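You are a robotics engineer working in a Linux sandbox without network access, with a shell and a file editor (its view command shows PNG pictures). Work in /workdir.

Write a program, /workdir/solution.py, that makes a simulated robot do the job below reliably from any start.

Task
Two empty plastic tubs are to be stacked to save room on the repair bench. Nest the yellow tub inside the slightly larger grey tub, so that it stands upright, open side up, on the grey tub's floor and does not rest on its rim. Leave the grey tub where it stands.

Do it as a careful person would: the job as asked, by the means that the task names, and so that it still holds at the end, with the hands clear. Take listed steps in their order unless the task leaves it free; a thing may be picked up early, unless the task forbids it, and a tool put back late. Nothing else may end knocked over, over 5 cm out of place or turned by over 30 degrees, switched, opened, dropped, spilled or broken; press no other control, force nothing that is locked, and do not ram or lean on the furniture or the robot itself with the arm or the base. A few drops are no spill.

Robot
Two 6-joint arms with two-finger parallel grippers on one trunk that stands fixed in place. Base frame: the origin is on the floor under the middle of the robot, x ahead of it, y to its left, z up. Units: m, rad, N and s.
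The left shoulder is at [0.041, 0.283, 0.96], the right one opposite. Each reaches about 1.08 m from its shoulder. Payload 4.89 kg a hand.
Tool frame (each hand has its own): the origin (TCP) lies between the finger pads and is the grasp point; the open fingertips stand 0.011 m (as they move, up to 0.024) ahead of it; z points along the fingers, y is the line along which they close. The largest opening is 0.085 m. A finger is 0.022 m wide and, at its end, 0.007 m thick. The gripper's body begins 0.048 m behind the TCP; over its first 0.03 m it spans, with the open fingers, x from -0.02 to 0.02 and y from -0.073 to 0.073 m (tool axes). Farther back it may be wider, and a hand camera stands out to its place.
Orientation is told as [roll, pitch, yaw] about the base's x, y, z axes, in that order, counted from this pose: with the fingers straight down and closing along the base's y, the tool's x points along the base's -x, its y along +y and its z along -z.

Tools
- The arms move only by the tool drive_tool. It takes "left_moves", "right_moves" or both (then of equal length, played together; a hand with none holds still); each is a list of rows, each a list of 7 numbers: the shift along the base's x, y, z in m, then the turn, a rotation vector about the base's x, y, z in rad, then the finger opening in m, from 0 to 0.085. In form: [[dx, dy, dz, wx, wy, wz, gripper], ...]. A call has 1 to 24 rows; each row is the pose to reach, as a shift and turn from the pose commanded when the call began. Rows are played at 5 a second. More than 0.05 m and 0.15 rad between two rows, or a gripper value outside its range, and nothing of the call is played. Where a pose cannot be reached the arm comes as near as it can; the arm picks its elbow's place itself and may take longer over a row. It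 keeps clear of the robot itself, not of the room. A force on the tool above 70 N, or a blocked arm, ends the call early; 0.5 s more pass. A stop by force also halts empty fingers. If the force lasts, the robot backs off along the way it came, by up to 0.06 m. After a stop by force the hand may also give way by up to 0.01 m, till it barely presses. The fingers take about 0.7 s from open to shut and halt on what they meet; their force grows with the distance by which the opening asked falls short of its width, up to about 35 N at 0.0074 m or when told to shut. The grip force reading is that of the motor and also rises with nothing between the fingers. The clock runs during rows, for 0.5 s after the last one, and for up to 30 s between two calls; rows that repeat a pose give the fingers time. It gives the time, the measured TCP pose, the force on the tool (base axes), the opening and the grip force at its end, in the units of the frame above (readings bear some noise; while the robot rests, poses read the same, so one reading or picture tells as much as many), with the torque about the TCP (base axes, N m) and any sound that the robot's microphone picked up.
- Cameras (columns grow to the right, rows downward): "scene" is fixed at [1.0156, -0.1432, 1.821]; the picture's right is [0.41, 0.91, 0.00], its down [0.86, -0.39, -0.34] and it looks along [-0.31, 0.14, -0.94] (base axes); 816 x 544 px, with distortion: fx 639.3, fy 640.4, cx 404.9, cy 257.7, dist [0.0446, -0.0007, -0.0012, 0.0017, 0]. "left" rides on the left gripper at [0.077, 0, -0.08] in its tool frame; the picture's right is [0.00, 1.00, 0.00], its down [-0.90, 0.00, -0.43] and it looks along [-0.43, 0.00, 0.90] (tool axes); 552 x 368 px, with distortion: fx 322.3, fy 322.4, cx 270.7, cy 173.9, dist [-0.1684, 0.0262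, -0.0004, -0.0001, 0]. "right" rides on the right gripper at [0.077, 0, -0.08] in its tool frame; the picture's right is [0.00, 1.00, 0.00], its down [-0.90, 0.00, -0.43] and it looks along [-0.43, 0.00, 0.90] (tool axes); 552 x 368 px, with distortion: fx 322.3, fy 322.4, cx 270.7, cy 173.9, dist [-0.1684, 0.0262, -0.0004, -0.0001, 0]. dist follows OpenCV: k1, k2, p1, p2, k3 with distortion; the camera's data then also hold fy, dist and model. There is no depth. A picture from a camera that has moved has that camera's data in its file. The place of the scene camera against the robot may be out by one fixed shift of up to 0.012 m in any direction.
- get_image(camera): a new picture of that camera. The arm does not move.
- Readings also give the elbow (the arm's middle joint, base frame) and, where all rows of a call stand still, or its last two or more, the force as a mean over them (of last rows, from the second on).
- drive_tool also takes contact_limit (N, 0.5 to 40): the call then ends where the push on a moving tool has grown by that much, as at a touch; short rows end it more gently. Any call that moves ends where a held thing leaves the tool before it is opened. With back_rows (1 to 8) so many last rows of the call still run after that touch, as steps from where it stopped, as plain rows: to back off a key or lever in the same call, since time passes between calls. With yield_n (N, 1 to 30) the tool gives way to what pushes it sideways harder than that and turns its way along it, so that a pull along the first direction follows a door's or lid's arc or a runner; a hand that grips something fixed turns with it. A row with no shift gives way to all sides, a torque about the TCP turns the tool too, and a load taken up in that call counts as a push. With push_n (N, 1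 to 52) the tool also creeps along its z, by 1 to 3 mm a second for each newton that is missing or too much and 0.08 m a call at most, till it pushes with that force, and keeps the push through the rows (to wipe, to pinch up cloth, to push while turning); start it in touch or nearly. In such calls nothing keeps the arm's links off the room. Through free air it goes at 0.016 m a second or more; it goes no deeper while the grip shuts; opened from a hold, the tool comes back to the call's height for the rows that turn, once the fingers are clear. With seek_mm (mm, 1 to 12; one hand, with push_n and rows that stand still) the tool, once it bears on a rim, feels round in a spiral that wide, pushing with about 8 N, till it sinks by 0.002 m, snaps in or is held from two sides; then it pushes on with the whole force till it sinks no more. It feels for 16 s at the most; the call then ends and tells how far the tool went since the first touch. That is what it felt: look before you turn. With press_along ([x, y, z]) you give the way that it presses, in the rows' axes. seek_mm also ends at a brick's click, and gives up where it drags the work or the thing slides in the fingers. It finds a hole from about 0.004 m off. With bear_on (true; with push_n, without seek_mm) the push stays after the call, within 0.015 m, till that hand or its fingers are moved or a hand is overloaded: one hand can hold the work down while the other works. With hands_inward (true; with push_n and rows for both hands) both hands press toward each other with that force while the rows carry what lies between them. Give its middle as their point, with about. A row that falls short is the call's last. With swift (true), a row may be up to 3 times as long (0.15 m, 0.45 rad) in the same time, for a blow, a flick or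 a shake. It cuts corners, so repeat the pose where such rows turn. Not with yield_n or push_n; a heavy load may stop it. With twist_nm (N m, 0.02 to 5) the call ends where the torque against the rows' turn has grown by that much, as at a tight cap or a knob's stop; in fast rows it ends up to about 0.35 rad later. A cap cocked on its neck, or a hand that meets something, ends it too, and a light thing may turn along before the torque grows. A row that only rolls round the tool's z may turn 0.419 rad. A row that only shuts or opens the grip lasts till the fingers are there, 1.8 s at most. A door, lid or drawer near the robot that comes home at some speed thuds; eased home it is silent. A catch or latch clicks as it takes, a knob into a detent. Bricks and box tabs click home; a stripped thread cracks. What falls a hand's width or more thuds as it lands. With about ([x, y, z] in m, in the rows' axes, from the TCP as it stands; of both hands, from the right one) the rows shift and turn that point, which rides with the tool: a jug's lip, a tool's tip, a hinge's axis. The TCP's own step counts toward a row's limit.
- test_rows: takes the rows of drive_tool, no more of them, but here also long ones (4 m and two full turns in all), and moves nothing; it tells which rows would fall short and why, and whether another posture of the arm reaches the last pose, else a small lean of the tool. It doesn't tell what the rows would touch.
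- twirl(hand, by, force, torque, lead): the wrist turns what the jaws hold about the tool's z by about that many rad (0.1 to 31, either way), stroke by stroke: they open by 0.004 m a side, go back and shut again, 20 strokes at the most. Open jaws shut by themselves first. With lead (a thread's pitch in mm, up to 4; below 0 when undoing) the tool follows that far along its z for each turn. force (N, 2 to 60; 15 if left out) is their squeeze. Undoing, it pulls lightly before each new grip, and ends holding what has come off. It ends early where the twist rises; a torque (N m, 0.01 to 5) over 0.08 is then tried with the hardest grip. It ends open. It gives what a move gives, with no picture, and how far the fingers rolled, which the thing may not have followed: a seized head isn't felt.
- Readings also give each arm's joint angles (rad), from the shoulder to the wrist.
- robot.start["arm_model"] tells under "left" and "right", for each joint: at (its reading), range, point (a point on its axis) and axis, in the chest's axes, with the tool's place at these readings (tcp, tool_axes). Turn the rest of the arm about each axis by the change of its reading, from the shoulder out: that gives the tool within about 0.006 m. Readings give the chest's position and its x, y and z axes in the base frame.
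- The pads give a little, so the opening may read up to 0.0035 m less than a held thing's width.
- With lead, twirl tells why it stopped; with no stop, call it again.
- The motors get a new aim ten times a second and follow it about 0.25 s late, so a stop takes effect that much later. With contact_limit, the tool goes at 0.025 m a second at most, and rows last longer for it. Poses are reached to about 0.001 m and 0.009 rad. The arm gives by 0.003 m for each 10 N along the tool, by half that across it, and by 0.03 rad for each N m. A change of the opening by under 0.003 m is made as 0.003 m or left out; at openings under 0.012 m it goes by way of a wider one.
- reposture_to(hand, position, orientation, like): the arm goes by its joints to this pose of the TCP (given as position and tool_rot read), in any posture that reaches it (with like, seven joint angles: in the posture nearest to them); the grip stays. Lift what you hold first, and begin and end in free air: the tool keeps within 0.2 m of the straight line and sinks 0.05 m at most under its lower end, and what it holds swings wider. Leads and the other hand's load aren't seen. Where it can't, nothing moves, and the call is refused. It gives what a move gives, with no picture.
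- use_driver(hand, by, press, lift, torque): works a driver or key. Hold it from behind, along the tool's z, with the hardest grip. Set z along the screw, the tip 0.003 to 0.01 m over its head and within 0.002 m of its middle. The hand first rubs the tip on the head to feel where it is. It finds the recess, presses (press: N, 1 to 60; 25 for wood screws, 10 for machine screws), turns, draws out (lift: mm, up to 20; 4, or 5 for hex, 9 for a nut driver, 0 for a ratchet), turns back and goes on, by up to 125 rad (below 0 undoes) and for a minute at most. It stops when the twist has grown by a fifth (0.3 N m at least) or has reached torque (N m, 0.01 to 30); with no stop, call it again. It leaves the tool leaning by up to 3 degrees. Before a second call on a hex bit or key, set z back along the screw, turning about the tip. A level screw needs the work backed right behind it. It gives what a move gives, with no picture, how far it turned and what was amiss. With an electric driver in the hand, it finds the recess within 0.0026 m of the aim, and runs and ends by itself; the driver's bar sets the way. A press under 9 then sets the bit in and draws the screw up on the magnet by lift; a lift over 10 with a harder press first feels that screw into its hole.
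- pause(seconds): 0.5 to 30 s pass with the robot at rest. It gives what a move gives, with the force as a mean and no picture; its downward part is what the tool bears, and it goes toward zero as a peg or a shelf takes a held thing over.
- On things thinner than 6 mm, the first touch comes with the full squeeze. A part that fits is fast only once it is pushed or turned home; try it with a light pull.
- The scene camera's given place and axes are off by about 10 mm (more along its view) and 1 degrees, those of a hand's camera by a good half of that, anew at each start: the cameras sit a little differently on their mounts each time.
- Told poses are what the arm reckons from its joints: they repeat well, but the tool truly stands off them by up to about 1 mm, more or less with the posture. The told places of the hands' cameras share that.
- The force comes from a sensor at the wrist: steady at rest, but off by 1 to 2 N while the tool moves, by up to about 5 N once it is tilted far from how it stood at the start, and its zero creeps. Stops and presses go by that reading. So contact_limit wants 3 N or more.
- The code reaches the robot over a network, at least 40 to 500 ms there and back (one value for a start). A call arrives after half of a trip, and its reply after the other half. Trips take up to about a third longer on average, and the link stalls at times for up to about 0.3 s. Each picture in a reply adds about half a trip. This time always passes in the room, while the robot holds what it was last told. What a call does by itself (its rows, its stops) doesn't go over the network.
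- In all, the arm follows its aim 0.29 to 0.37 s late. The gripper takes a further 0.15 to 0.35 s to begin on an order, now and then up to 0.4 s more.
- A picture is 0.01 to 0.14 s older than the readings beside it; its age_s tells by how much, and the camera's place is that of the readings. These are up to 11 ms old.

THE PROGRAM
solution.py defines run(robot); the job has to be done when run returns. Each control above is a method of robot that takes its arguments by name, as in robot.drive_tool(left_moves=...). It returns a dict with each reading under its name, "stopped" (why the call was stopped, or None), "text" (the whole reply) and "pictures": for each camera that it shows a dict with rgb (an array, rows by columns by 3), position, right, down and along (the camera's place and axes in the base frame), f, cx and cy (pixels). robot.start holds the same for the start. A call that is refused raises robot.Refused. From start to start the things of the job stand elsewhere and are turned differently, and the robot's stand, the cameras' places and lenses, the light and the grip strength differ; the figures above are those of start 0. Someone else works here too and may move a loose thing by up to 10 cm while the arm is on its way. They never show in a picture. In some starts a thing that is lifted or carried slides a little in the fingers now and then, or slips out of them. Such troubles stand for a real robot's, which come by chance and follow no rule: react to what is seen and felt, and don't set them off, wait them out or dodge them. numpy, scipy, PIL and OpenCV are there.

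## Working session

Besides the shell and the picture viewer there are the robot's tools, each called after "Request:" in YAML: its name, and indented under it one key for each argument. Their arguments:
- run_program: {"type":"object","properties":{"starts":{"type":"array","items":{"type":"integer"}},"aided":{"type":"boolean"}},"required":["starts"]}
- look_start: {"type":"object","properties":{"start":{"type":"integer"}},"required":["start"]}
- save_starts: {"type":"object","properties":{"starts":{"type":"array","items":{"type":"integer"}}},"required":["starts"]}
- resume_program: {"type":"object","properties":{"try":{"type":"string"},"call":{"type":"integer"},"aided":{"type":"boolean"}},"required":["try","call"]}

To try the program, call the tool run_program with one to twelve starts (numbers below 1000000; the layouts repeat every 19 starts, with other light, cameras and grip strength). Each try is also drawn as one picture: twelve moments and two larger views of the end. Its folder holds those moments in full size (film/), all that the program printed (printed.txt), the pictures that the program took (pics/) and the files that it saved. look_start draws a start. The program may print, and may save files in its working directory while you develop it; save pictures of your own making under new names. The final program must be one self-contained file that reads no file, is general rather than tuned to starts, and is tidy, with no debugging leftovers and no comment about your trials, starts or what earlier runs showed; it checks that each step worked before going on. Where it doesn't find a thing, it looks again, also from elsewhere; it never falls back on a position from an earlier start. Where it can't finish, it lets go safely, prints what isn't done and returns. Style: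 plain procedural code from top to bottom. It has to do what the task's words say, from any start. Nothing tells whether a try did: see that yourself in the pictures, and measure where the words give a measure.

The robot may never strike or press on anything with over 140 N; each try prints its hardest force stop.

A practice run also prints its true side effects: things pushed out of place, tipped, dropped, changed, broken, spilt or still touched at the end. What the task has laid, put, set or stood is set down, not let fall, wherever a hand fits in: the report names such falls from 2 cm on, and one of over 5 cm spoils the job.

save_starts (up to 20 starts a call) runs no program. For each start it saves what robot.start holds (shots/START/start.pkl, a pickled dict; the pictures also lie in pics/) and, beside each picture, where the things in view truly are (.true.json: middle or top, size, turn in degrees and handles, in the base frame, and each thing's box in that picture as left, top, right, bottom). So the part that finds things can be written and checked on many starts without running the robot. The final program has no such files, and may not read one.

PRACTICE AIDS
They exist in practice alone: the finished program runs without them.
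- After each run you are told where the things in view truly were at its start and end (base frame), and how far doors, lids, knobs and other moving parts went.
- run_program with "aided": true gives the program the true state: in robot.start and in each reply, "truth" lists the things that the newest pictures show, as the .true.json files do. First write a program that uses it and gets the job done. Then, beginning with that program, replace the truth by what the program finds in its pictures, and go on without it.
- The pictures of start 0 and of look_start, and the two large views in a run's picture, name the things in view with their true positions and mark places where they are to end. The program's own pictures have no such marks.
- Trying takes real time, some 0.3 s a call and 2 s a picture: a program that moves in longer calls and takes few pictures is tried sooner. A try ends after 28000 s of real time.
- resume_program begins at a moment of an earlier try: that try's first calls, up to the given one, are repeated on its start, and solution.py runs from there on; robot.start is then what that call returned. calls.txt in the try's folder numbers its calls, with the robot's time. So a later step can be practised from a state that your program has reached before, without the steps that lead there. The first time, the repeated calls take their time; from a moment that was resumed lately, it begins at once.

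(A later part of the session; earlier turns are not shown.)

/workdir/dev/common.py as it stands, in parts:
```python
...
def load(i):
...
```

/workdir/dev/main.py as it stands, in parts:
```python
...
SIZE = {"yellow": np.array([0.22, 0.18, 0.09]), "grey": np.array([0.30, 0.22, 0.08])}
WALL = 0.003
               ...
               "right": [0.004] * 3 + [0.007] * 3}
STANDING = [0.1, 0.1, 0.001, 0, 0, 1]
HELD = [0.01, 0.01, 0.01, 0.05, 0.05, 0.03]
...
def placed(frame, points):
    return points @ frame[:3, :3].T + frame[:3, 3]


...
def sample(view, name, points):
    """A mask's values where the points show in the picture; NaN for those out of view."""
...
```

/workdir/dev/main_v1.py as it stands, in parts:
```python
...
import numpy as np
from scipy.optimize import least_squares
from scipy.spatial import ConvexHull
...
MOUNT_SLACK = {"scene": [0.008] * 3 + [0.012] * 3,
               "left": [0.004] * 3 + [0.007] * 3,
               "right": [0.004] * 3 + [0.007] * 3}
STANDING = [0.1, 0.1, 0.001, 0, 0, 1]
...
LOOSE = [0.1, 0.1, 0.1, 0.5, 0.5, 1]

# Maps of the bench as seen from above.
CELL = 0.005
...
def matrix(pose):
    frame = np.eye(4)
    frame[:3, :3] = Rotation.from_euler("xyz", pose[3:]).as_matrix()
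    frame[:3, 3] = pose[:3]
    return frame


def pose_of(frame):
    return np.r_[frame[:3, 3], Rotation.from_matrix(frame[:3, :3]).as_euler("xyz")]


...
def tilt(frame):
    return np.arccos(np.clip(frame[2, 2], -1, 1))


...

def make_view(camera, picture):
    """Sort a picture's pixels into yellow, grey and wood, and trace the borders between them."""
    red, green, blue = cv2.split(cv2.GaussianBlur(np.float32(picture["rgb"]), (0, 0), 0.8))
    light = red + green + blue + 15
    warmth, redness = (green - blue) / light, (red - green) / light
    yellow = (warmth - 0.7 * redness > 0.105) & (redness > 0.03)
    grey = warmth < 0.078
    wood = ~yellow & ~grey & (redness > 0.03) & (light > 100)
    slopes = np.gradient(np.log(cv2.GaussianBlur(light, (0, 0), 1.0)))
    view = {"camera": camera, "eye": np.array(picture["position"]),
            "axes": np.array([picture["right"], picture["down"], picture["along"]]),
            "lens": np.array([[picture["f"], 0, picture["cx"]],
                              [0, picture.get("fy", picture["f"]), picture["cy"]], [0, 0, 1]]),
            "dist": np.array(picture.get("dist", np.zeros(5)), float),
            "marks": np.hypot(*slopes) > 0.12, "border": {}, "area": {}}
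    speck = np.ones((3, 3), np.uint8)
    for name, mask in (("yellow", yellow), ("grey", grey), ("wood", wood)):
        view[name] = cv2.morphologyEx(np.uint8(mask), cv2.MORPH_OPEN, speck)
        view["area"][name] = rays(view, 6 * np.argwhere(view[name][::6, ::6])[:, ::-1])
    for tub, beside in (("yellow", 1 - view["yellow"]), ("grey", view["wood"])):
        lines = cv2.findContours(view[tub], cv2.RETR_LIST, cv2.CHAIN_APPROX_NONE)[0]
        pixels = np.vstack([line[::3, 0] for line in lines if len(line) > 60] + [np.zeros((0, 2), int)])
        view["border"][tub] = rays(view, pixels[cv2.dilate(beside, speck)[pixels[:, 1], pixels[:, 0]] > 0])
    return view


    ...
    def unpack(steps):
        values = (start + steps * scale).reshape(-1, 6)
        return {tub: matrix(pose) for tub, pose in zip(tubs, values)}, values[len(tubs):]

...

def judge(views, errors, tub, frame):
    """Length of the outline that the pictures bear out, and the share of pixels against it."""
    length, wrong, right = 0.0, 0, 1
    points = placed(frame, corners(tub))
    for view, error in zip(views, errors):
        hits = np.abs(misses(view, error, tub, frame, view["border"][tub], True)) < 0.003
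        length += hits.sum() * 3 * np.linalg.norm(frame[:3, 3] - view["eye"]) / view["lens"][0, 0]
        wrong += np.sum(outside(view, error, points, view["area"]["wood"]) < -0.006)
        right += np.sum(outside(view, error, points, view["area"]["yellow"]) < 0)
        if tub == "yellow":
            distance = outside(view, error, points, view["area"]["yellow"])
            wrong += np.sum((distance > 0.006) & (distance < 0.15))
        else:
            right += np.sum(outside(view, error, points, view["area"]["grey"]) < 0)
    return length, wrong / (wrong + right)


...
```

```bash
cd /workdir/dev; python - <<'EOF'
s=open('main_v1.py').read()
new=open('see_new.txt').read()
new=new[:new.index('    effect = np.array')]+'''    effect = np.array([offsets(0.01 * unit) / 0.01 for unit in np.eye(scale.size)]).T
    stretch, place = np.nonzero(lines > 0.2)
    best, best_score = None, -np.inf
    for steps in np.random.default_rng(0).normal(size=(PAR["n"], scale.size)) * np.minimum(0.006 / (scale.ravel() + 1e-9), 0.5):
        for width in np.geomspace(PAR["w0"], PAR["w1"], 12):
            pull = lines[stretch, place] * np.exp(-0.5 * ((OFFSETS[place] - (effect @ steps)[stretch]) / width) ** 2)
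            total = np.bincount(stretch, pull, len(lines)) + PAR["eps"]
            weighted = effect[stretch].T * pull / total[stretch] * PAR["k"] / width ** 2
            steps = np.linalg.solve(weighted @ effect[stretch] + np.eye(scale.size), weighted @ OFFSETS[place])
        score = PAR["k2"] * np.log(np.minimum(total, 1)).sum() - steps @ steps / 2
        if score > best_score:
            best, best_score, support = steps, score, total > 0.4
    return *unpack(best), support.reshape(len(views), len(tubs), 4, 5)


'''
a=s.index('def make_view'); b=s.index('def judge')
s=s[:a]+new+s[b:]
s=s.replace("from scipy.optimize","from scipy.ndimage import gaussian_filter1d, maximum_filter1d\nfrom scipy.optimize")
s=s.replace("# Maps of the bench","OFFSETS = np.arange(-0.025, 0.0251, 0.0005)\nPAR = dict(sg=1.5, floor=0.008, rel=0.3, n=12, w0=0.006, w1=0.0015, eps=0.1, k=0.3, k2=0.5)\n\n# Maps of the bench")
open('see.py','w').write(s)
EOF
cat > ev1.py <<'EOF'
import pickle,glob,sys,time
import see
from see import *
def truthF(t):
    c=t.get('centre') or [*t['top'][:2],0.92]
    return matrix([*c,0,0,np.radians(t['yaw'])])
D=[]
for f in sorted(glob.glob('/workdir/runs/00[34]*/log.pkl')):
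    for k,L in enumerate(pickle.load(open(f,'rb'))):
        if k>13 or 'frets tub' not in L['T'] or 'scrap tape tub' not in L['T']: continue
        D.append((f.split('/')[-2]+':%d'%k,L,[make_view(c,L['pics'][c]) for c in MOUNT_SLACK]))
def ev(verbose=False):
    rng=np.random.default_rng(1); E=[]
    for n,L,V in D:
        T={'yellow':truthF(L['T']['frets tub']),'grey':truthF(L['T']['scrap tape tub'])}
        F={'yellow':matrix(pose_of(T['yellow'])+rng.normal(size=6)*[.005,.005,.004,.02,.02,.015]),'grey':matrix(pose_of(T['grey'])+rng.normal(size=6)*[.005,.008,0,0,0,.01])}
        for it in range(2):
            F,C,S=fit_rims(V,F,{'yellow':LOOSE,'grey':STANDING})
        ey=(F['yellow']-T['yellow'])[:3,3]*1000; eg=(F['grey']-T['grey'])[:3,3]*1000
        tl=np.degrees(tilt(F['yellow'])); tt=L['T']['frets tub']['tilt']
        E.append([*ey,*eg[:2],*(ey-eg)[:2],abs(tl-tt)])
        if verbose: print(n,'H' if L['held'] else ' ',np.round(ey),np.round(eg[:2]),'tilt %.1f/%d'%(tl,tt),S.sum((2,3)).T.tolist())
    E=np.array(E); print('rms',np.round(np.sqrt((E**2).mean(0)),1),'max',np.round(np.abs(E).max(0),1))
if __name__=='__main__':
    t=time.time(); ev(True); print(time.time()-t,len(D))
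EOF
OMP_NUM_THREADS=1 python ev1.py
```

```text
003_start0:0   [-1.  0. -9.] [-4. -3.] tilt 2.6/0 [[20, 0, 8], [17, 0, 10]]
003_start0:1   [-2. -1. -2.] [-2. -4.] tilt 0.5/0 [[20, 20, 18], [17, 19, 20]]
003_start0:2   [ 0. -4. -4.] [-3. -7.] tilt 0.8/0 [[20, 12, 20], [17, 1, 9]]
003_start10:0   [-1. -5.  0.] [-1. -5.] tilt 0.6/0 [[20, 19, 8], [15, 9, 18]]
003_start10:1   [ 2.  1. -1.] [ 3. -0.] tilt 0.6/0 [[20, 20, 20], [15, 18, 19]]
003_start10:2   [ 3.  0. -2.] [4. 1.] tilt 1.0/0 [[19, 20, 12], [14, 14, 0]]
003_start13:0   [  3.   6. -12.] [-0. -0.] tilt 2.0/0 [[20, 0, 6], [14, 1, 10]]
003_start13:1   [ 1. -3. -3.] [-4. -3.] tilt 0.5/0 [[20, 20, 20], [14, 18, 20]]
003_start13:2   [ 4. -2. -4.] [ 1. -4.] tilt 0.7/0 [[19, 14, 20], [13, 0, 3]]
003_start18:0   [-2.  0. -7.] [ 3. -1.] tilt 3.5/0 [[20, 12, 2], [17, 5, 11]]
003_start18:1   [-0. -1. -3.] [ 1. -4.] tilt 0.1/0 [[20, 20, 20], [17, 16, 20]]
003_start18:2   [ 1. -0. -3.] [ 4. -6.] tilt 1.5/0 [[19, 11, 20], [16, 0, 0]]
003_start2:0   [10. -0. -9.] [ 6. -2.] tilt 0.7/0 [[19, 20, 0], [18, 0, 10]]
003_start2:1   [ 6. -9. -1.] [ 7. -8.] tilt 1.0/0 [[20, 20, 13], [20, 17, 20]]
003_start2:2   [12.  7. -8.] [11.  7.] tilt 2.2/0 [[18, 12, 20], [17, 0, 0]]
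003_start5:0   [ -3.   4. -10.] [ 2. -0.] tilt 4.1/0 [[20, 12, 1], [15, 7, 7]]
003_start5:1   [-0. -0. -1.] [ 1. -2.] tilt 0.9/0 [[20, 20, 20], [15, 19, 20]]
003_start5:2   [ -0.   1. -10.] [ 1. -3.] tilt 2.0/0 [[19, 18, 10], [15, 8, 0]]
004_start0:0   [ -0.   5. -17.] [-3. -4.] tilt 7.3/0 [[19, 0, 9], [17, 0, 9]]
004_start0:1   [-2. -0. -1.] [-2. -3.] tilt 0.6/0 [[20, 20, 18], [17, 19, 20]]
004_start0:2   [ 0.  2. -5.] [-3. -4.] tilt 1.0/0 [[20, 12, 20], [17, 0, 9]]
004_start0:3 H [-2. -4. -1.] [-6. -6.] tilt 1.6/1 [[20, 2, 19], [17, 0, 9]]
004_start0:4 H [-2. -3.  0.] [-4. -6.] tilt 0.8/1 [[19, 2, 18], [17, 0, 10]]
004_start0:5   [-1.  0. -2.] [-1. -3.] tilt 0.9/0 [[20, 20, 15], [17, 16, 20]]
004_start0:6   [ 2. -5. -6.] [-1.  7.] tilt 0.9/0 [[19, 19, 10], [13, 12, 0]]
004_start0:7   [-1.  2. -1.] [-2. -1.] tilt 2.1/0 [[20, 20, 19], [16, 16, 20]]
004_start0:8   [0. 6. 1.] [-3. 14.] tilt 3.3/0 [[20, 19, 12], [13, 7, 0]]
004_start0:9 H [  4. -11. -10.] [  1. -17.] tilt 3.0/2 [[19, 19, 5], [17, 7, 0]]
004_start0:10 H [ 2.  4. -2.] [ -2. -12.] tilt 3.0/3 [[17, 19, 3], [12, 8, 12]]
004_start0:11 H [ 1. -4. -1.] [ 2. -6.] tilt 3.1/3 [[16, 20, 3], [7, 14, 11]]
004_start0:12   [-1. -0.  0.] [-2. -2.] tilt 0.8/0 [[20, 20, 20], [17, 20, 20]]
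004_start10:0   [-2. -4.  1.] [-2. -4.] tilt 0.2/0 [[20, 19, 8], [15, 7, 18]]
004_start10:1   [ 2. -1. -2.] [ 3. -1.] tilt 0.7/0 [[20, 20, 20], [15, 18, 20]]
004_start10:2   [ 2. -6. -1.] [ 2. -6.] tilt 1.0/0 [[18, 13, 20], [15, 3, 13]]
004_start10:3   [ 2.  1. -1.] [ 2. -0.] tilt 0.7/0 [[20, 20, 20], [15, 18, 19]]
004_start10:4   [ 3.  3. -1.] [3. 1.] tilt 0.9/0 [[19, 12, 20], [15, 0, 13]]
004_start10:5 H [ 2. -6.  1.] [ 4. -6.] tilt 1.6/1 [[18, 2, 19], [15, 0, 13]]
004_start10:6 H [ 2. -3. -5.] [ 3. -9.] tilt 2.8/3 [[15, 2, 18], [14, 7, 16]]
004_start10:7 H [ 2. -4. -1.] [ 3. -5.] tilt 2.7/3 [[15, 2, 18], [11, 7, 15]]
004_start10:8   [2. 3. 2.] [2. 1.] tilt 1.2/0 [[18, 20, 20], [14, 20, 20]]
004_start10:9   [ 4. -2.  1.] [ 3. -1.] tilt 0.4/0 [[17, 12, 19], [14, 8, 20]]
004_start10:10   [ 3. -1.  1.] [ 3. -3.] tilt 1.4/0 [[18, 20, 20], [15, 19, 20]]
004_start10:11   [ 3. -1. -0.] [ 2. -0.] tilt 1.1/0 [[18, 20, 12], [14, 20, 8]]
004_start10:12   [3. 0. 0.] [3. 0.] tilt 0.3/0 [[18, 20, 20], [15, 16, 19]]
004_start10:13   [ 3. -1.  1.] [ 2. -2.] tilt 0.8/0 [[15, 20, 13], [13, 19, 7]]
004_start11:0   [-0. -1.  2.] [2. 2.] tilt 0.8/0 [[17, 20, 0], [20, 0, 11]]
004_start11:1   [-4.  4. -0.] [-1.  2.] tilt 1.5/0 [[20, 20, 9], [20, 18, 20]]
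004_start11:2   [ 6.  1. -7.] [7. 2.] tilt 0.6/0 [[18, 18, 12], [20, 11, 0]]
004_start11:3   [-3.  2. -2.] [-1.  1.] tilt 1.3/0 [[20, 20, 7], [20, 19, 20]]
004_start11:4   [ 3. -2. -5.] [ 3. -2.] tilt 0.8/0 [[16, 20, 10], [20, 10, 0]]
004_start11:5 H [ 2. -4. -3.] [-1. -6.] tilt 0.8/1 [[19, 18, 4], [19, 10, 0]]
004_start11:6 H [ 3. -2. -3.] [2. 0.] tilt 1.4/1 [[17, 20, 4], [16, 12, 7]]
004_start11:7   [-2.  2.  0.] [-3.  1.] tilt 0.9/0 [[20, 20, 20], [17, 19, 20]]
004_start11:8   [-3. -1. -1.] [-4. -3.] tilt 1.2/0 [[14, 19, 12], [16, 19, 7]]
004_start11:9   [-1.  0. -1.] [-2.  1.] tilt 0.5/0 [[20, 20, 20], [18, 20, 20]]
004_start11:10   [ 4. -3. -2.] [ 3. -5.] tilt 0.8/0 [[14, 16, 13], [17, 19, 9]]
004_start11:11   [-2.  2. -1.] [-3.  2.] tilt 0.6/0 [[20, 20, 20], [17, 19, 20]]
004_start13:0   [ 7. -1. -2.] [1. 0.] tilt 0.4/0 [[20, 0, 5], [14, 1, 10]]
004_start13:1   [ 1. -2. -2.] [-3. -1.] tilt 0.4/0 [[20, 19, 18], [14, 18, 20]]
004_start13:2   [-6. -2. -5.] [-7. -4.] tilt 0.4/0 [[19, 9, 20], [13, 0, 3]]
004_start13:3 H [ 2. -2. -4.] [ 1. -4.] tilt 2.1/1 [[18, 2, 18], [13, 0, 3]]
004_start13:4 H [-1. -4.  0.] [-2. -5.] tilt 3.1/2 [[19, 2, 18], [14, 0, 8]]
004_start13:5   [-2. -2. -1.] [-3. -2.] tilt 1.2/0 [[20, 20, 19], [14, 16, 20]]
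004_start13:6   [-2. -4.  1.] [-5. -5.] tilt 0.6/0 [[18, 20, 10], [14, 15, 4]]
004_start13:7   [-1. -1. -2.] [-3. -1.] tilt 0.8/0 [[20, 20, 19], [14, 17, 20]]
004_start13:8   [-1. -3.  0.] [-5. -3.] tilt 0.3/0 [[17, 20, 11], [14, 14, 4]]
004_start13:9   [-2. -2. -1.] [-4. -3.] tilt 1.2/0 [[20, 20, 19], [14, 16, 20]]
004_start13:10   [-2. -3.  1.] [-6. -4.] tilt 0.3/0 [[18, 20, 10], [14, 15, 4]]
004_start13:11   [-2. -2. -1.] [-3. -2.] tilt 1.1/0 [[20, 20, 19], [14, 16, 20]]
004_start13:12   [-2. -3.  1.] [-6. -4.] tilt 0.3/0 [[19, 20, 11], [14, 14, 4]]
004_start13:13   [-2. -2. -2.] [-3. -3.] tilt 1.1/0 [[20, 20, 19], [14, 17, 20]]
004_start18:0   [-2.  1. -7.] [ 4. -1.] tilt 3.3/0 [[20, 11, 2], [17, 5, 11]]
004_start18:1   [-1.  0. -2.] [ 1. -3.] tilt 0.1/0 [[20, 20, 20], [17, 16, 20]]
004_start18:2   [ 1. -1. -3.] [ 3. -5.] tilt 1.1/0 [[19, 12, 20], [14, 0, 0]]
004_start18:3 H [ 0. -2.  5.] [ 2. -1.] tilt 1.3/1 [[18, 2, 16], [16, 2, 0]]
004_start18:4 H [-0. -7.  3.] [ 0. -8.] tilt 2.8/3 [[20, 3, 20], [16, 9, 18]]
004_start18:5 H [ 1. -3.  1.] [ 0. -2.] tilt 2.3/3 [[20, 2, 18], [10, 9, 17]]
004_start18:6 H [2. 0. 1.] [ 1. -1.] tilt 4.1/4 [[20, 2, 19], [12, 7, 14]]
004_start18:7   [ 0. -2.  0.] [ 1. -2.] tilt 0.6/0 [[20, 20, 19], [14, 20, 20]]
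004_start18:8   [ 2. -4.  2.] [ 3. -3.] tilt 0.9/0 [[20, 11, 20], [16, 8, 20]]
004_start18:9 H [5. 8. 4.] [3. 8.] tilt 1.3/2 [[19, 4, 18], [11, 11, 15]]
004_start18:10 H [ 4. 11. -7.] [ 3. -5.] tilt 1.3/1 [[20, 4, 19], [16, 8, 17]]
004_start18:11 H [ 7. 12. -7.] [ 4. -8.] tilt 4.4/3 [[18, 4, 15], [14, 7, 15]]
004_start18:12   [ 2. -1.  0.] [ 2. -1.] tilt 0.9/0 [[20, 20, 20], [14, 20, 20]]
004_start18:13   [ 2. -5.  1.] [ 3. -4.] tilt 0.6/0 [[19, 11, 19], [16, 9, 20]]
004_start2:0   [ 12.   4. -10.] [11.  4.] tilt 0.9/0 [[18, 19, 0], [18, 0, 10]]
004_start2:1   [ 6. -9. -2.] [ 8. -8.] tilt 1.0/0 [[20, 20, 14], [20, 16, 20]]
004_start2:2   [13.  7. -2.] [13.  2.] tilt 2.3/0 [[18, 11, 20], [17, 0, 0]]
004_start2:3 H [5. 4. 6.] [11.  3.] tilt 1.3/1 [[19, 2, 19], [17, 0, 0]]
004_start2:4 H [4. 2. 5.] [7. 3.] tilt 1.9/1 [[19, 2, 20], [18, 0, 0]]
004_start2:5 H [2. 2. 4.] [5. 0.] tilt 2.5/3 [[19, 2, 20], [18, 0, 0]]
004_start2:6   [ 11. -15. -10.] [ 8. -8.] tilt 1.6/0 [[20, 20, 10], [20, 19, 20]]
004_start2:7   [0. 2. 2.] [4. 1.] tilt 2.0/0 [[20, 18, 10], [20, 16, 0]]
004_start2:8 H [ 4. -1.  3.] [12. -2.] tilt 4.1/3 [[19, 17, 2], [19, 17, 0]]
004_start2:9 H [ 6. -9. -3.] [ 6. -7.] tilt 4.4/4 [[15, 18, 2], [16, 13, 11]]
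004_start2:10 H [ 3. -6. -1.] [ 5. -8.] tilt 0.4/1 [[14, 18, 2], [14, 15, 10]]
004_start2:11   [  7. -11.  -0.] [  6. -11.] tilt 0.5/0 [[20, 20, 20], [20, 16, 20]]
004_start5:0   [ -3.   4. -11.] [2. 0.] tilt 4.1/0 [[20, 11, 1], [15, 6, 8]]
004_start5:1   [ 0. -0. -1.] [ 2. -3.] tilt 0.8/0 [[20, 20, 20], [15, 17, 20]]
004_start5:2   [-0.  1. -9.] [ 1. -3.] tilt 1.9/0 [[19, 19, 10], [15, 9, 0]]
004_start5:3 H [-3. -1. -9.] [-2. -4.] tilt 2.0/1 [[20, 16, 3], [15, 8, 0]]
004_start5:4 H [-3. -1. -2.] [-1. -2.] tilt 2.9/3 [[16, 20, 5], [11, 14, 7]]
004_start5:5   [ 3.  1. -0.] [ 3. -1.] tilt 1.3/0 [[18, 20, 20], [15, 20, 20]]
rms [3.8 4.3 4.6 4.2 4.8 2.4 4.1 1.5] max [13.3 14.9 17.5 12.5 16.5  8.5 20.   7.3]
5.533562660217285 103
```

```bash
cd /workdir/dev; python - <<'EOF'
s=open('see.py').read()
a=s.index('def remounted'); b=s.index('def sighted')
s=s[:a]+'''def remounted(view, error):
    """The view with its camera shifted and turned by this error, told in its own axes."""
    return {**view, "eye": view["eye"] + error[:3] @ view["axes"],
            "axes": Rotation.from_rotvec(-error[3:]).as_matrix() @ view["axes"]}


'''+s[b:]
a=s.index('def rim_lines'); b=s.index('def judge')
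s=s[:a]+'''def rim_points(tub, frame, count):
    """Points along the rim, this many to a side, and the way that the side runs at each."""
    ends = placed(frame, (SIZE[tub] - [WALL, WALL, 0]) / 2 * [[1, 1, 1], [-1, 1, 1], [-1, -1, 1], [1, -1, 1]])
    sides = np.repeat(np.roll(ends, -1, axis=0) - ends, count, axis=0)
    shares = np.tile(0.04 + 0.92 * (np.arange(count) + 0.5) / count, 4)
    return np.repeat(ends, count, axis=0) + shares[:, None] * sides, sides


def rim_offsets(view, tub, frame, seen_by, moved):
    """How far across the rim each of its stretches seems to shift, if the camera and the tub are elsewhere."""
    middles, sides = rim_points(tub, frame, 5)
    across = np.cross(sides, middles - view["eye"])
    seeming = (rim_points(tub, moved, 5)[0] - seen_by["eye"]) @ seen_by["axes"].T @ view["axes"] + view["eye"]
    return np.sum((seeming - middles) * across, axis=1) / np.linalg.norm(across, axis=1)


def rim_lines(view, tub, frames):
    """For each stretch of the rim, how clear a line (0 to 1) runs beside it at each of the OFFSETS."""
    points, sides = rim_points(tub, frames[tub], 50)
    across = np.cross(sides, points - view["eye"])
    strips = points[:, None] + OFFSETS[:, None] * (across / np.linalg.norm(across, axis=1, keepdims=True))[:, None]
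    profiles = sample(view, "shade", strips).reshape(20, 10, -1, 3).mean(axis=1)
    slope = np.nan_to_num(np.linalg.norm(gaussian_filter1d(profiles, PAR["sg"], axis=1, order=1), axis=-1))
    lines = slope ** 2 / (slope ** 2 + PAR["floor"] ** 2 + (PAR["rel"] * slope.max(axis=1, keepdims=True)) ** 2)
    lines[slope < maximum_filter1d(slope, 7, axis=1)] = 0
    if tub == "yellow":
        lines *= maximum_filter1d(sample(view, "yellow", strips[5::10]) > 0.5, 13, axis=1)
    elif "yellow" in frames:
        sight = np.linspace(strips[5::10], view["eye"], 60)[1:30]
        local = (sight - frames["yellow"][:3, 3]) @ frames["yellow"][:3, :3]
        lines[np.any(np.all(np.abs(local) < SIZE["yellow"] / 2 + PAR["occ"], axis=-1), axis=0)] = 0
    return lines


def fit_rims(views, frames, slack, mounts):
    """Fit the tubs' rims to the lines in the pictures, along with the cameras' mounting errors."""
    tubs = list(frames)
    pairs = list(itertools.product(range(len(views)), tubs))
    count = 6 * len(tubs)
    expected = np.r_[np.zeros(count), mounts["error"]]
    trust = block_diag(*[np.diag(np.array(slack[tub]) ** -2) for tub in tubs], mounts["trust"])

    def unpack(values):
        rows = values.reshape(-1, 6)
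        return ({tub: frames[tub] @ matrix(row) for tub, row in zip(tubs, rows)},
                [remounted(view, row) for view, row in zip(views, rows[len(tubs):])])

    best = expected
    for starts in (PAR["n"], 3):
        origin, best_score = best, -np.inf
        fitted, seen = unpack(origin)
        lines = np.vstack([rim_lines(seen[i], tub, fitted) for i, tub in pairs])
        stretch, place = np.nonzero(lines > 0.2)
        nudged = [unpack(origin + 1e-4 * unit) for unit in np.eye(len(origin))]
        effect = np.array([np.concatenate([rim_offsets(seen[i], tub, fitted[tub], turned[i], moved[tub]) for i, tub in pairs])
                           for moved, turned in nudged]).T[stretch] / 1e-4
        spread = np.minimum(np.diag(trust) ** -0.5, 0.006)
        for values in origin + spread * np.random.default_rng(0).normal(size=(starts, len(origin))) * np.linspace(0, 1.5, starts)[:, None]:
            for width in np.geomspace(PAR["w0"] if starts > 3 else 0.003, PAR["w1"], 10):
                miss = OFFSETS[place] - effect @ (values - origin)
                pull = lines[stretch, place] * np.exp(-0.5 * (miss / width) ** 2)
                total = np.bincount(stretch, pull, len(lines)) + PAR["eps"]
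                weighted = effect.T * pull / total[stretch] * PAR["k"] / width ** 2
                learnt = trust + weighted @ effect
                values = values + np.linalg.solve(learnt, weighted @ miss - trust @ (values - expected))
            score = PAR["k2"] * np.log(np.minimum(total, 1)).sum() - (values - expected) @ trust @ (values - expected) / 2
            if score > best_score:
                best, best_score, support, best_trust = values, score, total > 0.4, learnt
    doubt = np.linalg.inv(best_trust)[count:, count:] + np.diag((PAR["drift"] * MOUNT) ** 2)
    return *unpack(best), support.reshape(len(views), len(tubs), 4, 5), {"error": best[count:], "trust": np.linalg.inv(doubt)}


'''+s[b:]
s=s.replace("from scipy.ndimage","from scipy.linalg import block_diag\nfrom scipy.ndimage")
s=s.replace("STANDING = [0.1, 0.1, 0.001, 0, 0, 1]","STANDING = [0.1, 0.1, 0.001, 0.001, 0.001, 1]\nMOUNT=np.ravel(list(MOUNT_SLACK.values()))")
s=s.replace("k2=0.5)","k2=0.5, occ=0.004, drift=0.15)")
open('see.py','w').write(s)
EOF
cat > ev2.py <<'EOF'
from ev1 import *
def fresh(): return {"error":np.zeros(18),"trust":np.diag(see.MOUNT**-2.)}
def ev(verbose=False,keep=True,seed=1):
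    rng=np.random.default_rng(seed); E=[]
    for n,L,V in D:
        if n.endswith(':0') or not keep: M=fresh()
        T={'yellow':truthF(L['T']['frets tub']),'grey':truthF(L['T']['scrap tape tub'])}
        F={'yellow':matrix(pose_of(T['yellow'])+rng.normal(size=6)*[.005,.005,.004,.02,.02,.015]),'grey':matrix(pose_of(T['grey'])+rng.normal(size=6)*[.005,.008,0,0,0,.01])}
        if not L['held']: F['yellow']=matrix(pose_of(F['yellow'])*[1,1,0,0,0,1]+[0,0,T['yellow'][2,3],0,0,0])
        F,C,S,M=fit_rims(V,F,{'yellow':LOOSE if L['held'] else STANDING,'grey':STANDING},M)
        ey=(F['yellow']-T['yellow'])[:3,3]*1000; eg=(F['grey']-T['grey'])[:3,3]*1000
        tl=np.degrees(tilt(F['yellow'])); tt=L['T']['frets tub']['tilt']
        if not n.endswith(':0'): E.append([*ey,*eg[:2],*(ey-eg)[:2],abs(tl-tt)])
        if verbose: print(n,'H' if L['held'] else ' ',np.round(ey),np.round(eg[:2]),'tilt %.1f/%d'%(tl,tt),S.sum((2,3)).T.tolist(),np.round(M['error']*1000).astype(int).reshape(3,6).tolist())
    E=np.array(E); print('rms',np.round(np.sqrt((E**2).mean(0)),1),'max',np.round(np.abs(E).max(0),1))
if __name__=='__main__':
    t=time.time(); ev(True); print(time.time()-t,len(D)); ev(keep=False)
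EOF
OMP_NUM_THREADS=1 python ev2.py | grep -v ^003
```

```text
004_start0:0   [-2. -1.  0.] [-6. -3.] tilt 0.0/0 [[20, 0, 4], [17, 0, 11]] [[6, 1, 13, 6, 10, -5], [0, 0, 0, 1, 1, 1], [-1, 1, 1, 2, -2, 4]]
004_start0:1   [-0.  0. -0.] [-0. -1.] tilt 0.0/0 [[20, 19, 18], [17, 18, 20]] [[8, -2, 13, 1, 10, -16], [-2, 3, -2, -8, -3, 6], [-1, 3, 1, -2, -6, 0]]
004_start0:2   [ 1.  3. -0.] [1. 1.] tilt 0.0/0 [[19, 9, 20], [17, 0, 9]] [[9, -3, 14, 0, 11, -16], [-1, 2, -5, -6, -2, 5], [1, 4, 3, -3, -5, 0]]
004_start0:3 H [1. 1. 1.] [1. 0.] tilt 0.7/1 [[19, 2, 17], [17, 0, 9]] [[9, -4, 14, -2, 10, -16], [-1, 2, -5, -6, -2, 4], [1, 5, 3, -2, -6, -1]]
004_start0:4 H [-1.  3.  1.] [-0.  1.] tilt 0.8/1 [[18, 2, 16], [17, 0, 10]] [[9, -4, 15, -1, 11, -17], [-1, 2, -5, -6, -2, 4], [1, 5, 2, -2, -6, -1]]
004_start0:5   [ 0.  3. -0.] [0. 1.] tilt 0.0/0 [[20, 20, 13], [17, 16, 20]] [[9, -5, 15, -2, 10, -19], [-2, 2, -5, -7, -1, 5], [1, 5, 2, -2, -7, -1]]
004_start0:6   [ 2.  1. -0.] [ 2. -1.] tilt 0.0/0 [[19, 18, 9], [17, 11, 0]] [[8, -5, 15, -4, 10, -20], [-2, 3, -5, -7, 1, 6], [-1, 4, 2, -2, -6, -1]]
004_start0:7   [ 1.  2. -0.] [ 2. -1.] tilt 0.0/0 [[20, 20, 13], [17, 15, 20]] [[8, -6, 14, -4, 10, -21], [-2, 3, -5, -7, 1, 6], [-1, 5, 2, -2, -7, -1]]
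004_start0:8   [ 2.  0. -0.] [ 2. -2.] tilt 0.0/0 [[19, 19, 9], [17, 11, 0]] [[8, -6, 14, -6, 10, -22], [-2, 4, -5, -7, 1, 7], [-1, 4, 2, -3, -7, -2]]
004_start0:9 H [ 1. -1. -1.] [ 3. -2.] tilt 2.6/2 [[19, 15, 3], [17, 8, 0]] [[8, -7, 15, -8, 9, -21], [-2, 4, -5, -7, 1, 7], [-1, 4, 2, -3, -7, -2]]
004_start0:10 H [1. 2. 1.] [ 1. -0.] tilt 2.6/3 [[18, 17, 3], [8, 11, 5]] [[9, -7, 16, -5, 10, -22], [-3, 4, -5, -7, 1, 6], [-1, 4, 2, -3, -7, -3]]
004_start0:11 H [1. 3. 2.] [1. 0.] tilt 2.6/3 [[18, 18, 2], [8, 11, 5]] [[10, -6, 16, -4, 9, -22], [-2, 4, -5, -7, 1, 6], [-1, 4, 2, -3, -6, -3]]
004_start0:12   [ 2.  1. -0.] [2. 0.] tilt 0.0/0 [[20, 20, 20], [16, 15, 20]] [[10, -5, 16, -3, 9, -22], [-2, 5, -5, -7, 1, 6], [-1, 5, 3, -2, -6, -3]]
004_start10:0   [-2. -4.  0.] [-2. -3.] tilt 0.0/0 [[20, 18, 6], [15, 6, 18]] [[1, 3, 1, 1, 4, -1], [-2, -3, 5, 8, 2, 4], [3, 1, 0, -2, 4, -1]]
004_start10:1   [ 1.  2. -0.] [2. 1.] tilt 0.0/0 [[19, 20, 19], [15, 19, 20]] [[4, -4, 1, -9, 8, -3], [1, -2, 7, 1, 1, 3], [5, 3, 0, -5, 5, -4]]
004_start10:2   [ 1. -0. -0.] [ 2. -0.] tilt 0.0/0 [[18, 11, 19], [15, 3, 13]] [[3, -3, 1, -8, 7, -5], [1, -3, 8, 1, 1, 1], [5, 4, -1, -4, 4, -6]]
004_start10:3   [ 1.  2. -0.] [2. 1.] tilt 0.0/0 [[19, 20, 20], [15, 19, 20]] [[3, -5, 1, -9, 8, -6], [1, -3, 8, 1, 1, 0], [5, 4, -1, -4, 4, -7]]
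004_start10:4   [ 2.  3. -0.] [2. 2.] tilt 0.0/0 [[19, 10, 19], [15, 0, 13]] [[4, -5, 1, -10, 8, -6], [1, -4, 7, 1, 1, -1], [6, 4, 0, -6, 4, -8]]
004_start10:5 H [ 1.  3. -0.] [2. 2.] tilt 1.2/1 [[16, 2, 17], [15, 0, 13]] [[3, -5, 1, -10, 8, -6], [1, -4, 7, 1, 1, -1], [6, 4, 0, -6, 4, -9]]
004_start10:6 H [-1.  5.  2.] [1. 3.] tilt 1.1/3 [[13, 2, 15], [11, 4, 11]] [[2, -5, 1, -7, 8, -5], [1, -4, 7, 1, 1, 0], [6, 4, 0, -6, 4, -7]]
004_start10:7 H [-0.  3.  2.] [1. 2.] tilt 3.0/3 [[14, 2, 16], [9, 4, 11]] [[2, -4, 1, -7, 8, -5], [1, -4, 7, 1, 1, 0], [6, 4, 0, -6, 5, -7]]
004_start10:8   [ 0.  3. -0.] [0. 3.] tilt 0.0/0 [[17, 18, 20], [15, 16, 19]] [[2, -7, 1, -9, 9, -6], [1, -4, 7, -1, 0, 1], [6, 4, -1, -6, 5, -7]]
004_start10:9   [1. 2. 0.] [1. 3.] tilt 0.0/0 [[15, 9, 19], [14, 4, 15]] [[2, -7, 2, -11, 10, -6], [1, -3, 8, -1, 0, 1], [6, 3, -1, -5, 5, -7]]
004_start10:10   [ 0.  1. -0.] [1. 1.] tilt 0.0/0 [[17, 19, 20], [15, 16, 18]] [[1, -8, 2, -12, 10, -6], [1, -3, 8, -3, -1, 1], [6, 3, -1, -6, 4, -7]]
004_start10:11   [1. 2. 0.] [0. 1.] tilt 0.0/0 [[16, 20, 11], [14, 16, 3]] [[1, -8, 2, -12, 9, -7], [1, -3, 9, -2, -1, 1], [6, 3, -1, -5, 5, -8]]
004_start10:12   [ 1.  2. -0.] [1. 2.] tilt 0.0/0 [[17, 20, 20], [15, 15, 20]] [[1, -7, 2, -11, 9, -6], [1, -3, 9, -2, -1, 1], [6, 4, -1, -6, 5, -8]]
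004_start10:13   [ 1.  1. -0.] [0. 0.] tilt 0.0/0 [[14, 20, 12], [14, 18, 4]] [[1, -8, 2, -12, 8, -5], [1, -3, 9, -3, -2, 1], [6, 5, -1, -4, 5, -7]]
004_start11:0   [ 1. -1.  0.] [2. 2.] tilt 0.0/0 [[12, 20, 0], [20, 0, 12]] [[3, 1, 2, 4, 6, -3], [2, 0, 0, -1, 3, -1], [-2, 0, -1, 0, -1, 1]]
004_start11:1   [-1.  1. -1.] [1. 1.] tilt 0.0/0 [[20, 20, 5], [20, 20, 20]] [[3, 5, 1, 6, 7, -5], [1, 1, 0, 2, 8, 5], [-2, 0, -3, -5, -5, 3]]
004_start11:2   [ 2.  0. -1.] [3. 1.] tilt 0.0/0 [[13, 18, 8], [20, 10, 0]] [[3, 2, 0, 5, 7, -5], [1, 2, 0, -1, 9, 7], [-4, -1, -4, -6, -4, 3]]
004_start11:3   [ 2. -0. -0.] [ 2. -1.] tilt 0.0/0 [[20, 20, 8], [20, 19, 20]] [[3, 1, -1, 3, 7, -5], [1, 2, 0, 0, 11, 9], [-3, -1, -5, -6, -5, 2]]
004_start11:4   [ 2. -1. -0.] [ 3. -1.] tilt 0.0/0 [[14, 19, 9], [20, 11, 0]] [[3, -1, -1, 2, 7, -6], [1, 2, 0, 0, 11, 9], [-4, -2, -5, -7, -6, 1]]
004_start11:5 H [ 3. -2.  1.] [ 3. -4.] tilt 1.1/1 [[14, 15, 4], [20, 10, 0]] [[4, -2, -1, 3, 8, -6], [1, 2, 0, -1, 12, 10], [-4, -1, -5, -6, -5, 2]]
004_start11:6 H [ 2. -3.  0.] [ 2. -1.] tilt 0.9/1 [[17, 17, 4], [12, 12, 6]] [[4, -2, -1, 2, 7, -5], [1, 1, 0, -1, 12, 11], [-4, -1, -5, -6, -5, 2]]
004_start11:7   [ 3. -1. -0.] [ 2. -1.] tilt 0.0/0 [[20, 20, 20], [20, 15, 20]] [[4, -2, -1, 1, 7, -6], [1, 1, 0, -1, 11, 10], [-4, -1, -5, -6, -6, 2]]
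004_start11:8   [2. 0. 0.] [ 2. -1.] tilt 0.0/0 [[10, 17, 11], [17, 15, 7]] [[4, -3, -2, 0, 7, -7], [1, 1, 0, -2, 11, 9], [-5, -2, -4, -7, -4, 1]]
004_start11:9   [ 3. -0. -0.] [ 2. -0.] tilt 0.0/0 [[20, 20, 20], [20, 15, 20]] [[4, -4, -2, -1, 7, -7], [2, 0, 0, -3, 10, 8], [-5, -2, -5, -7, -4, 1]]
004_start11:10   [2. 0. 0.] [ 2. -1.] tilt 0.0/0 [[10, 15, 11], [17, 16, 5]] [[3, -4, -3, -1, 7, -7], [2, 0, 0, -3, 10, 9], [-5, -1, -5, -6, -3, 1]]
004_start11:11   [ 2. -2. -0.] [ 1. -2.] tilt 0.0/0 [[19, 18, 19], [19, 14, 20]] [[4, -2, -2, 0, 7, -7], [2, 0, 0, -3, 10, 8], [-5, -1, -5, -5, -3, 1]]
004_start13:0   [ 5.  2. -0.] [1. 2.] tilt 0.0/0 [[20, 0, 3], [14, 1, 10]] [[1, -3, -2, 2, 3, -1], [0, 0, -1, -1, -1, -1], [0, 0, -1, -2, 2, 0]]
004_start13:1   [-1. -3. -0.] [-6. -3.] tilt 0.0/0 [[20, 20, 18], [14, 17, 20]] [[2, 1, 1, 5, 0, 2], [1, 1, -2, -4, 4, -6], [0, -3, -1, -5, -1, 5]]
004_start13:2   [ 1. -0. -0.] [-3. -1.] tilt 0.0/0 [[17, 9, 19], [14, 0, 3]] [[4, 1, 1, 5, 0, 0], [3, 1, -3, -4, 5, -7], [0, -1, 0, -6, -1, 4]]
004_start13:3 H [-1. -1.  1.] [-4. -1.] tilt 1.8/1 [[16, 2, 16], [13, 0, 3]] [[4, 0, 1, 6, 0, -1], [4, 1, -3, -4, 5, -6], [0, -1, 1, -7, -1, 5]]
004_start13:4 H [-2.  0.  1.] [-4. -2.] tilt 3.5/2 [[17, 2, 16], [13, 0, 8]] [[4, 0, 1, 5, -1, -1], [4, 1, -3, -4, 5, -6], [0, -2, 1, -7, -1, 6]]
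004_start13:5   [ 0.  0. -0.] [-1. -1.] tilt 0.0/0 [[20, 20, 18], [14, 17, 20]] [[5, 1, 1, 5, -1, -1], [3, 1, -3, -4, 6, -6], [0, -2, 1, -8, -2, 6]]
004_start13:6   [ 0. -2.  0.] [-2. -2.] tilt 0.0/0 [[15, 20, 10], [14, 15, 4]] [[6, 3, 1, 6, -2, -2], [3, 1, -2, -4, 6, -7], [-2, -3, 2, -8, 0, 6]]
004_start13:7   [ 1. -1. -0.] [-0. -2.] tilt 0.0/0 [[20, 20, 17], [14, 14, 20]] [[6, 3, 1, 6, -3, -2], [2, 1, -1, -4, 6, -7], [-2, -3, 2, -10, 0, 5]]
004_start13:8   [ 0. -1.  0.] [-1. -2.] tilt 0.0/0 [[15, 20, 10], [14, 15, 4]] [[6, 2, 0, 6, -3, -3], [3, 1, -1, -4, 6, -8], [-3, -3, 2, -10, 0, 5]]
004_start13:9   [ 0. -0. -0.] [-1. -2.] tilt 0.0/0 [[20, 19, 17], [13, 15, 20]] [[6, 0, 0, 4, -3, -4], [3, 0, -1, -6, 7, -9], [-2, -4, 2, -11, -1, 4]]
004_start13:10   [ 1. -2.  0.] [-0. -2.] tilt 0.0/0 [[15, 20, 10], [14, 13, 4]] [[6, 2, 1, 5, -3, -4], [3, 0, -1, -6, 7, -8], [-2, -4, 3, -10, -1, 4]]
004_start13:11   [ 1. -1. -0.] [-0. -2.] tilt 0.0/0 [[20, 20, 17], [14, 15, 20]] [[8, 3, 1, 6, -4, -3], [3, 1, 0, -6, 7, -8], [-2, -4, 2, -11, -1, 4]]
004_start13:12   [ 1. -1.  0.] [-0. -2.] tilt 0.0/0 [[15, 20, 11], [14, 13, 4]] [[8, 4, 1, 7, -3, -3], [2, 1, 0, -6, 7, -8], [-2, -4, 3, -11, -1, 4]]
004_start13:13   [ 1. -1. -0.] [-0. -2.] tilt 0.0/0 [[20, 19, 17], [14, 14, 20]] [[9, 6, 2, 9, -5, -2], [2, 1, 0, -6, 8, -7], [-2, -4, 3, -12, -1, 4]]
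004_start18:0   [-1. -3.  0.] [ 1. -4.] tilt 0.0/0 [[20, 12, 0], [17, 7, 12]] [[-2, 1, 7, -2, -7, 6], [-1, 1, -3, -1, -3, -1], [2, -1, 4, 2, 2, 0]]
004_start18:1   [-1.  0. -1.] [ 1. -2.] tilt 0.0/0 [[20, 20, 19], [17, 16, 20]] [[1, 1, 5, -6, -5, 8], [0, 2, -3, -1, -2, 1], [2, 0, 5, 0, 4, 1]]
004_start18:2   [-0. -2. -0.] [ 0. -3.] tilt 0.0/0 [[16, 10, 19], [15, 0, 0]] [[2, 1, 5, -7, -7, 9], [0, 2, -4, -2, -1, 1], [2, -1, 5, 0, 4, 0]]
004_start18:3 H [-2. -1.  1.] [-1. -3.] tilt 2.3/1 [[16, 2, 16], [15, 2, 0]] [[1, -1, 5, -8, -6, 9], [0, 2, -4, -2, -1, 1], [1, -1, 5, -1, 5, 1]]
004_start18:4 H [-1. -0.  2.] [-0. -2.] tilt 2.6/3 [[18, 1, 17], [9, 4, 12]] [[3, -2, 5, -8, -6, 9], [1, 1, -4, -2, -2, 1], [2, -1, 5, -1, 5, 2]]
004_start18:5 H [ 0. -0.  1.] [-0. -1.] tilt 2.4/3 [[18, 1, 16], [9, 4, 11]] [[3, -2, 5, -9, -6, 9], [1, 1, -4, -2, -2, 1], [2, -1, 5, -1, 5, 3]]
004_start18:6 H [-0.  0. -0.] [-1. -1.] tilt 3.1/4 [[18, 2, 15], [9, 4, 11]] [[4, -3, 5, -10, -6, 9], [1, 1, -4, -2, -2, 1], [2, -1, 5, -1, 5, 4]]
004_start18:7   [-0. -0. -0.] [-0. -1.] tilt 0.0/0 [[20, 20, 20], [14, 15, 20]] [[5, -2, 5, -10, -7, 9], [1, 2, -3, -1, -4, 0], [2, -1, 5, -1, 6, 4]]
004_start18:8   [ 1.  2. -0.] [1. 3.] tilt 0.0/0 [[18, 8, 19], [15, 8, 16]] [[7, -3, 4, -10, -5, 9], [2, 0, -5, -1, -3, 0], [2, 0, 6, -2, 5, 4]]
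004_start18:9 H [1. 2. 1.] [1. 2.] tilt 1.6/2 [[19, 3, 16], [9, 5, 11]] [[7, -3, 4, -10, -6, 8], [2, 0, -5, -1, -3, 0], [2, 0, 7, -2, 5, 4]]
004_start18:10 H [ 2.  2. -1.] [1. 2.] tilt 1.1/1 [[18, 3, 14], [9, 4, 12]] [[7, -3, 5, -11, -6, 8], [2, 1, -5, -1, -3, 1], [2, 1, 6, -1, 6, 4]]
004_start18:11 H [1. 4. 1.] [0. 3.] tilt 2.5/3 [[18, 3, 15], [9, 4, 11]] [[8, -3, 5, -11, -6, 9], [2, 0, -5, -1, -3, 1], [2, 1, 7, -1, 6, 5]]
004_start18:12   [ 2.  3. -0.] [1. 3.] tilt 0.0/0 [[20, 20, 20], [14, 15, 20]] [[8, -3, 6, -10, -7, 10], [2, 1, -5, -2, -3, 1], [2, 1, 7, 0, 6, 5]]
004_start18:13   [ 1.  3. -0.] [1. 4.] tilt 0.0/0 [[18, 8, 19], [17, 6, 16]] [[8, -4, 5, -11, -7, 10], [2, 0, -5, -2, -3, 0], [2, 1, 7, -1, 5, 4]]
004_start2:0   [11.  3. -0.] [11.  3.] tilt 0.0/0 [[14, 17, 0], [18, 0, 9]] [[0, -5, 4, 7, 1, 7], [0, 1, -6, -5, -1, 0], [1, 1, 0, 0, 1, 1]]
004_start2:1   [ 6. -2. -0.] [ 5. -3.] tilt 0.0/0 [[20, 20, 11], [20, 16, 19]] [[-1, -8, -5, 1, 7, 7], [-1, -4, -10, -3, -4, 4], [0, -2, 6, 9, 1, -3]]
004_start2:2   [ 7. -0. -0.] [ 6. -1.] tilt 0.0/0 [[18, 13, 20], [18, 0, 0]] [[-2, -8, -7, 1, 7, 5], [-2, -4, -12, -2, -3, 3], [0, -1, 6, 8, 2, -5]]
004_start2:3 H [5. 0. 1.] [ 6. -0.] tilt 0.6/1 [[19, 3, 18], [17, 0, 0]] [[-3, -8, -6, 1, 7, 5], [-2, -4, -12, -2, -3, 3], [0, -2, 6, 8, 3, -4]]
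004_start2:4 H [ 4. -1.  2.] [ 5. -0.] tilt 0.9/1 [[18, 3, 19], [19, 0, 0]] [[-2, -9, -7, 0, 6, 4], [-2, -4, -12, -2, -3, 3], [0, -1, 7, 8, 3, -4]]
004_start2:5 H [6. 1. 0.] [ 4. -1.] tilt 1.4/3 [[19, 3, 20], [17, 0, 0]] [[-2, -7, -8, 1, 6, 4], [-2, -4, -12, -2, -3, 4], [0, -2, 6, 8, 3, -4]]
004_start2:6   [ 5. -2. -0.] [ 5. -2.] tilt 0.0/0 [[20, 20, 12], [20, 20, 20]] [[-3, -8, -10, 1, 8, 3], [-3, -5, -13, -2, -3, 3], [-1, -2, 7, 7, 5, -3]]
004_start2:7   [ 3.  0. -0.] [ 3. -2.] tilt 0.0/0 [[19, 20, 8], [19, 16, 0]] [[-3, -7, -10, -1, 8, 4], [-3, -6, -14, -2, -4, 3], [1, -3, 6, 7, 4, -2]]
004_start2:8 H [ 2. -1.  1.] [ 3. -2.] tilt 2.6/3 [[17, 20, 2], [19, 18, 0]] [[-2, -8, -10, -1, 8, 4], [-3, -6, -14, -2, -4, 3], [1, -3, 6, 6, 4, -3]]
004_start2:9 H [ 3. -7. -1.] [ 2. -4.] tilt 3.9/4 [[13, 15, 2], [12, 12, 7]] [[-1, -7, -10, 0, 10, 5], [-3, -6, -15, -3, -4, 3], [0, -3, 6, 7, 5, -2]]
004_start2:10 H [ 2. -4. -1.] [ 2. -4.] tilt 1.3/1 [[13, 16, 3], [11, 11, 5]] [[-1, -7, -9, 0, 9, 5], [-4, -6, -15, -3, -5, 3], [0, -3, 6, 8, 5, -2]]
004_start2:11   [ 2. -4. -0.] [ 2. -4.] tilt 0.0/0 [[20, 20, 20], [18, 15, 20]] [[-2, -5, -9, 3, 11, 4], [-4, -6, -15, -2, -4, 3], [0, -3, 6, 10, 6, -1]]
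004_start5:0   [-1. -2. -0.] [ 3. -2.] tilt 0.0/0 [[20, 11, 1], [15, 5, 6]] [[3, 0, 2, -7, 9, -3], [-2, 4, -3, -7, -2, -1], [0, -4, 1, 3, -2, -4]]
004_start5:1   [ 1. -1. -0.] [ 2. -3.] tilt 0.0/0 [[20, 20, 20], [15, 17, 20]] [[2, -4, 2, -9, 12, 4], [-2, 2, -4, -13, 2, -1], [2, -5, 2, 5, 0, -3]]
004_start5:2   [ 3. -1. -0.] [ 4. -3.] tilt 0.0/0 [[18, 17, 8], [15, 12, 0]] [[2, -4, 2, -9, 13, 4], [-2, 2, -4, -13, 5, 0], [1, -4, 3, 5, 0, -2]]
004_start5:3 H [ 1.  0. -1.] [ 3. -3.] tilt 1.5/1 [[18, 13, 4], [15, 10, 0]] [[1, -3, 1, -10, 14, 4], [-2, 2, -4, -14, 4, -1], [1, -4, 2, 5, 0, -3]]
004_start5:4 H [-0. -1.  0.] [ 2. -3.] tilt 2.2/3 [[13, 17, 4], [10, 11, 5]] [[0, -4, 2, -10, 15, 6], [-2, 2, -4, -14, 4, 0], [1, -4, 2, 5, 0, -2]]
004_start5:5   [ 1. -2. -0.] [ 2. -3.] tilt 0.0/0 [[18, 19, 19], [15, 15, 20]] [[0, -1, 3, -7, 15, 7], [-2, 3, -5, -14, 5, 2], [1, -4, 3, 7, 0, -1]]
rms [2.4 2.  0.7 2.6 2.1 1.3 1.4 0.4] max [8.8 6.9 2.3 7.7 4.4 4.2 4.2 1.9]
7.182957887649536 103
rms [3.4 3.9 1.7 4.4 4.5 2.  2.7 0.4] max [11.7 15.8  8.1 12.4 18.   5.4 13.9  1.5]
```

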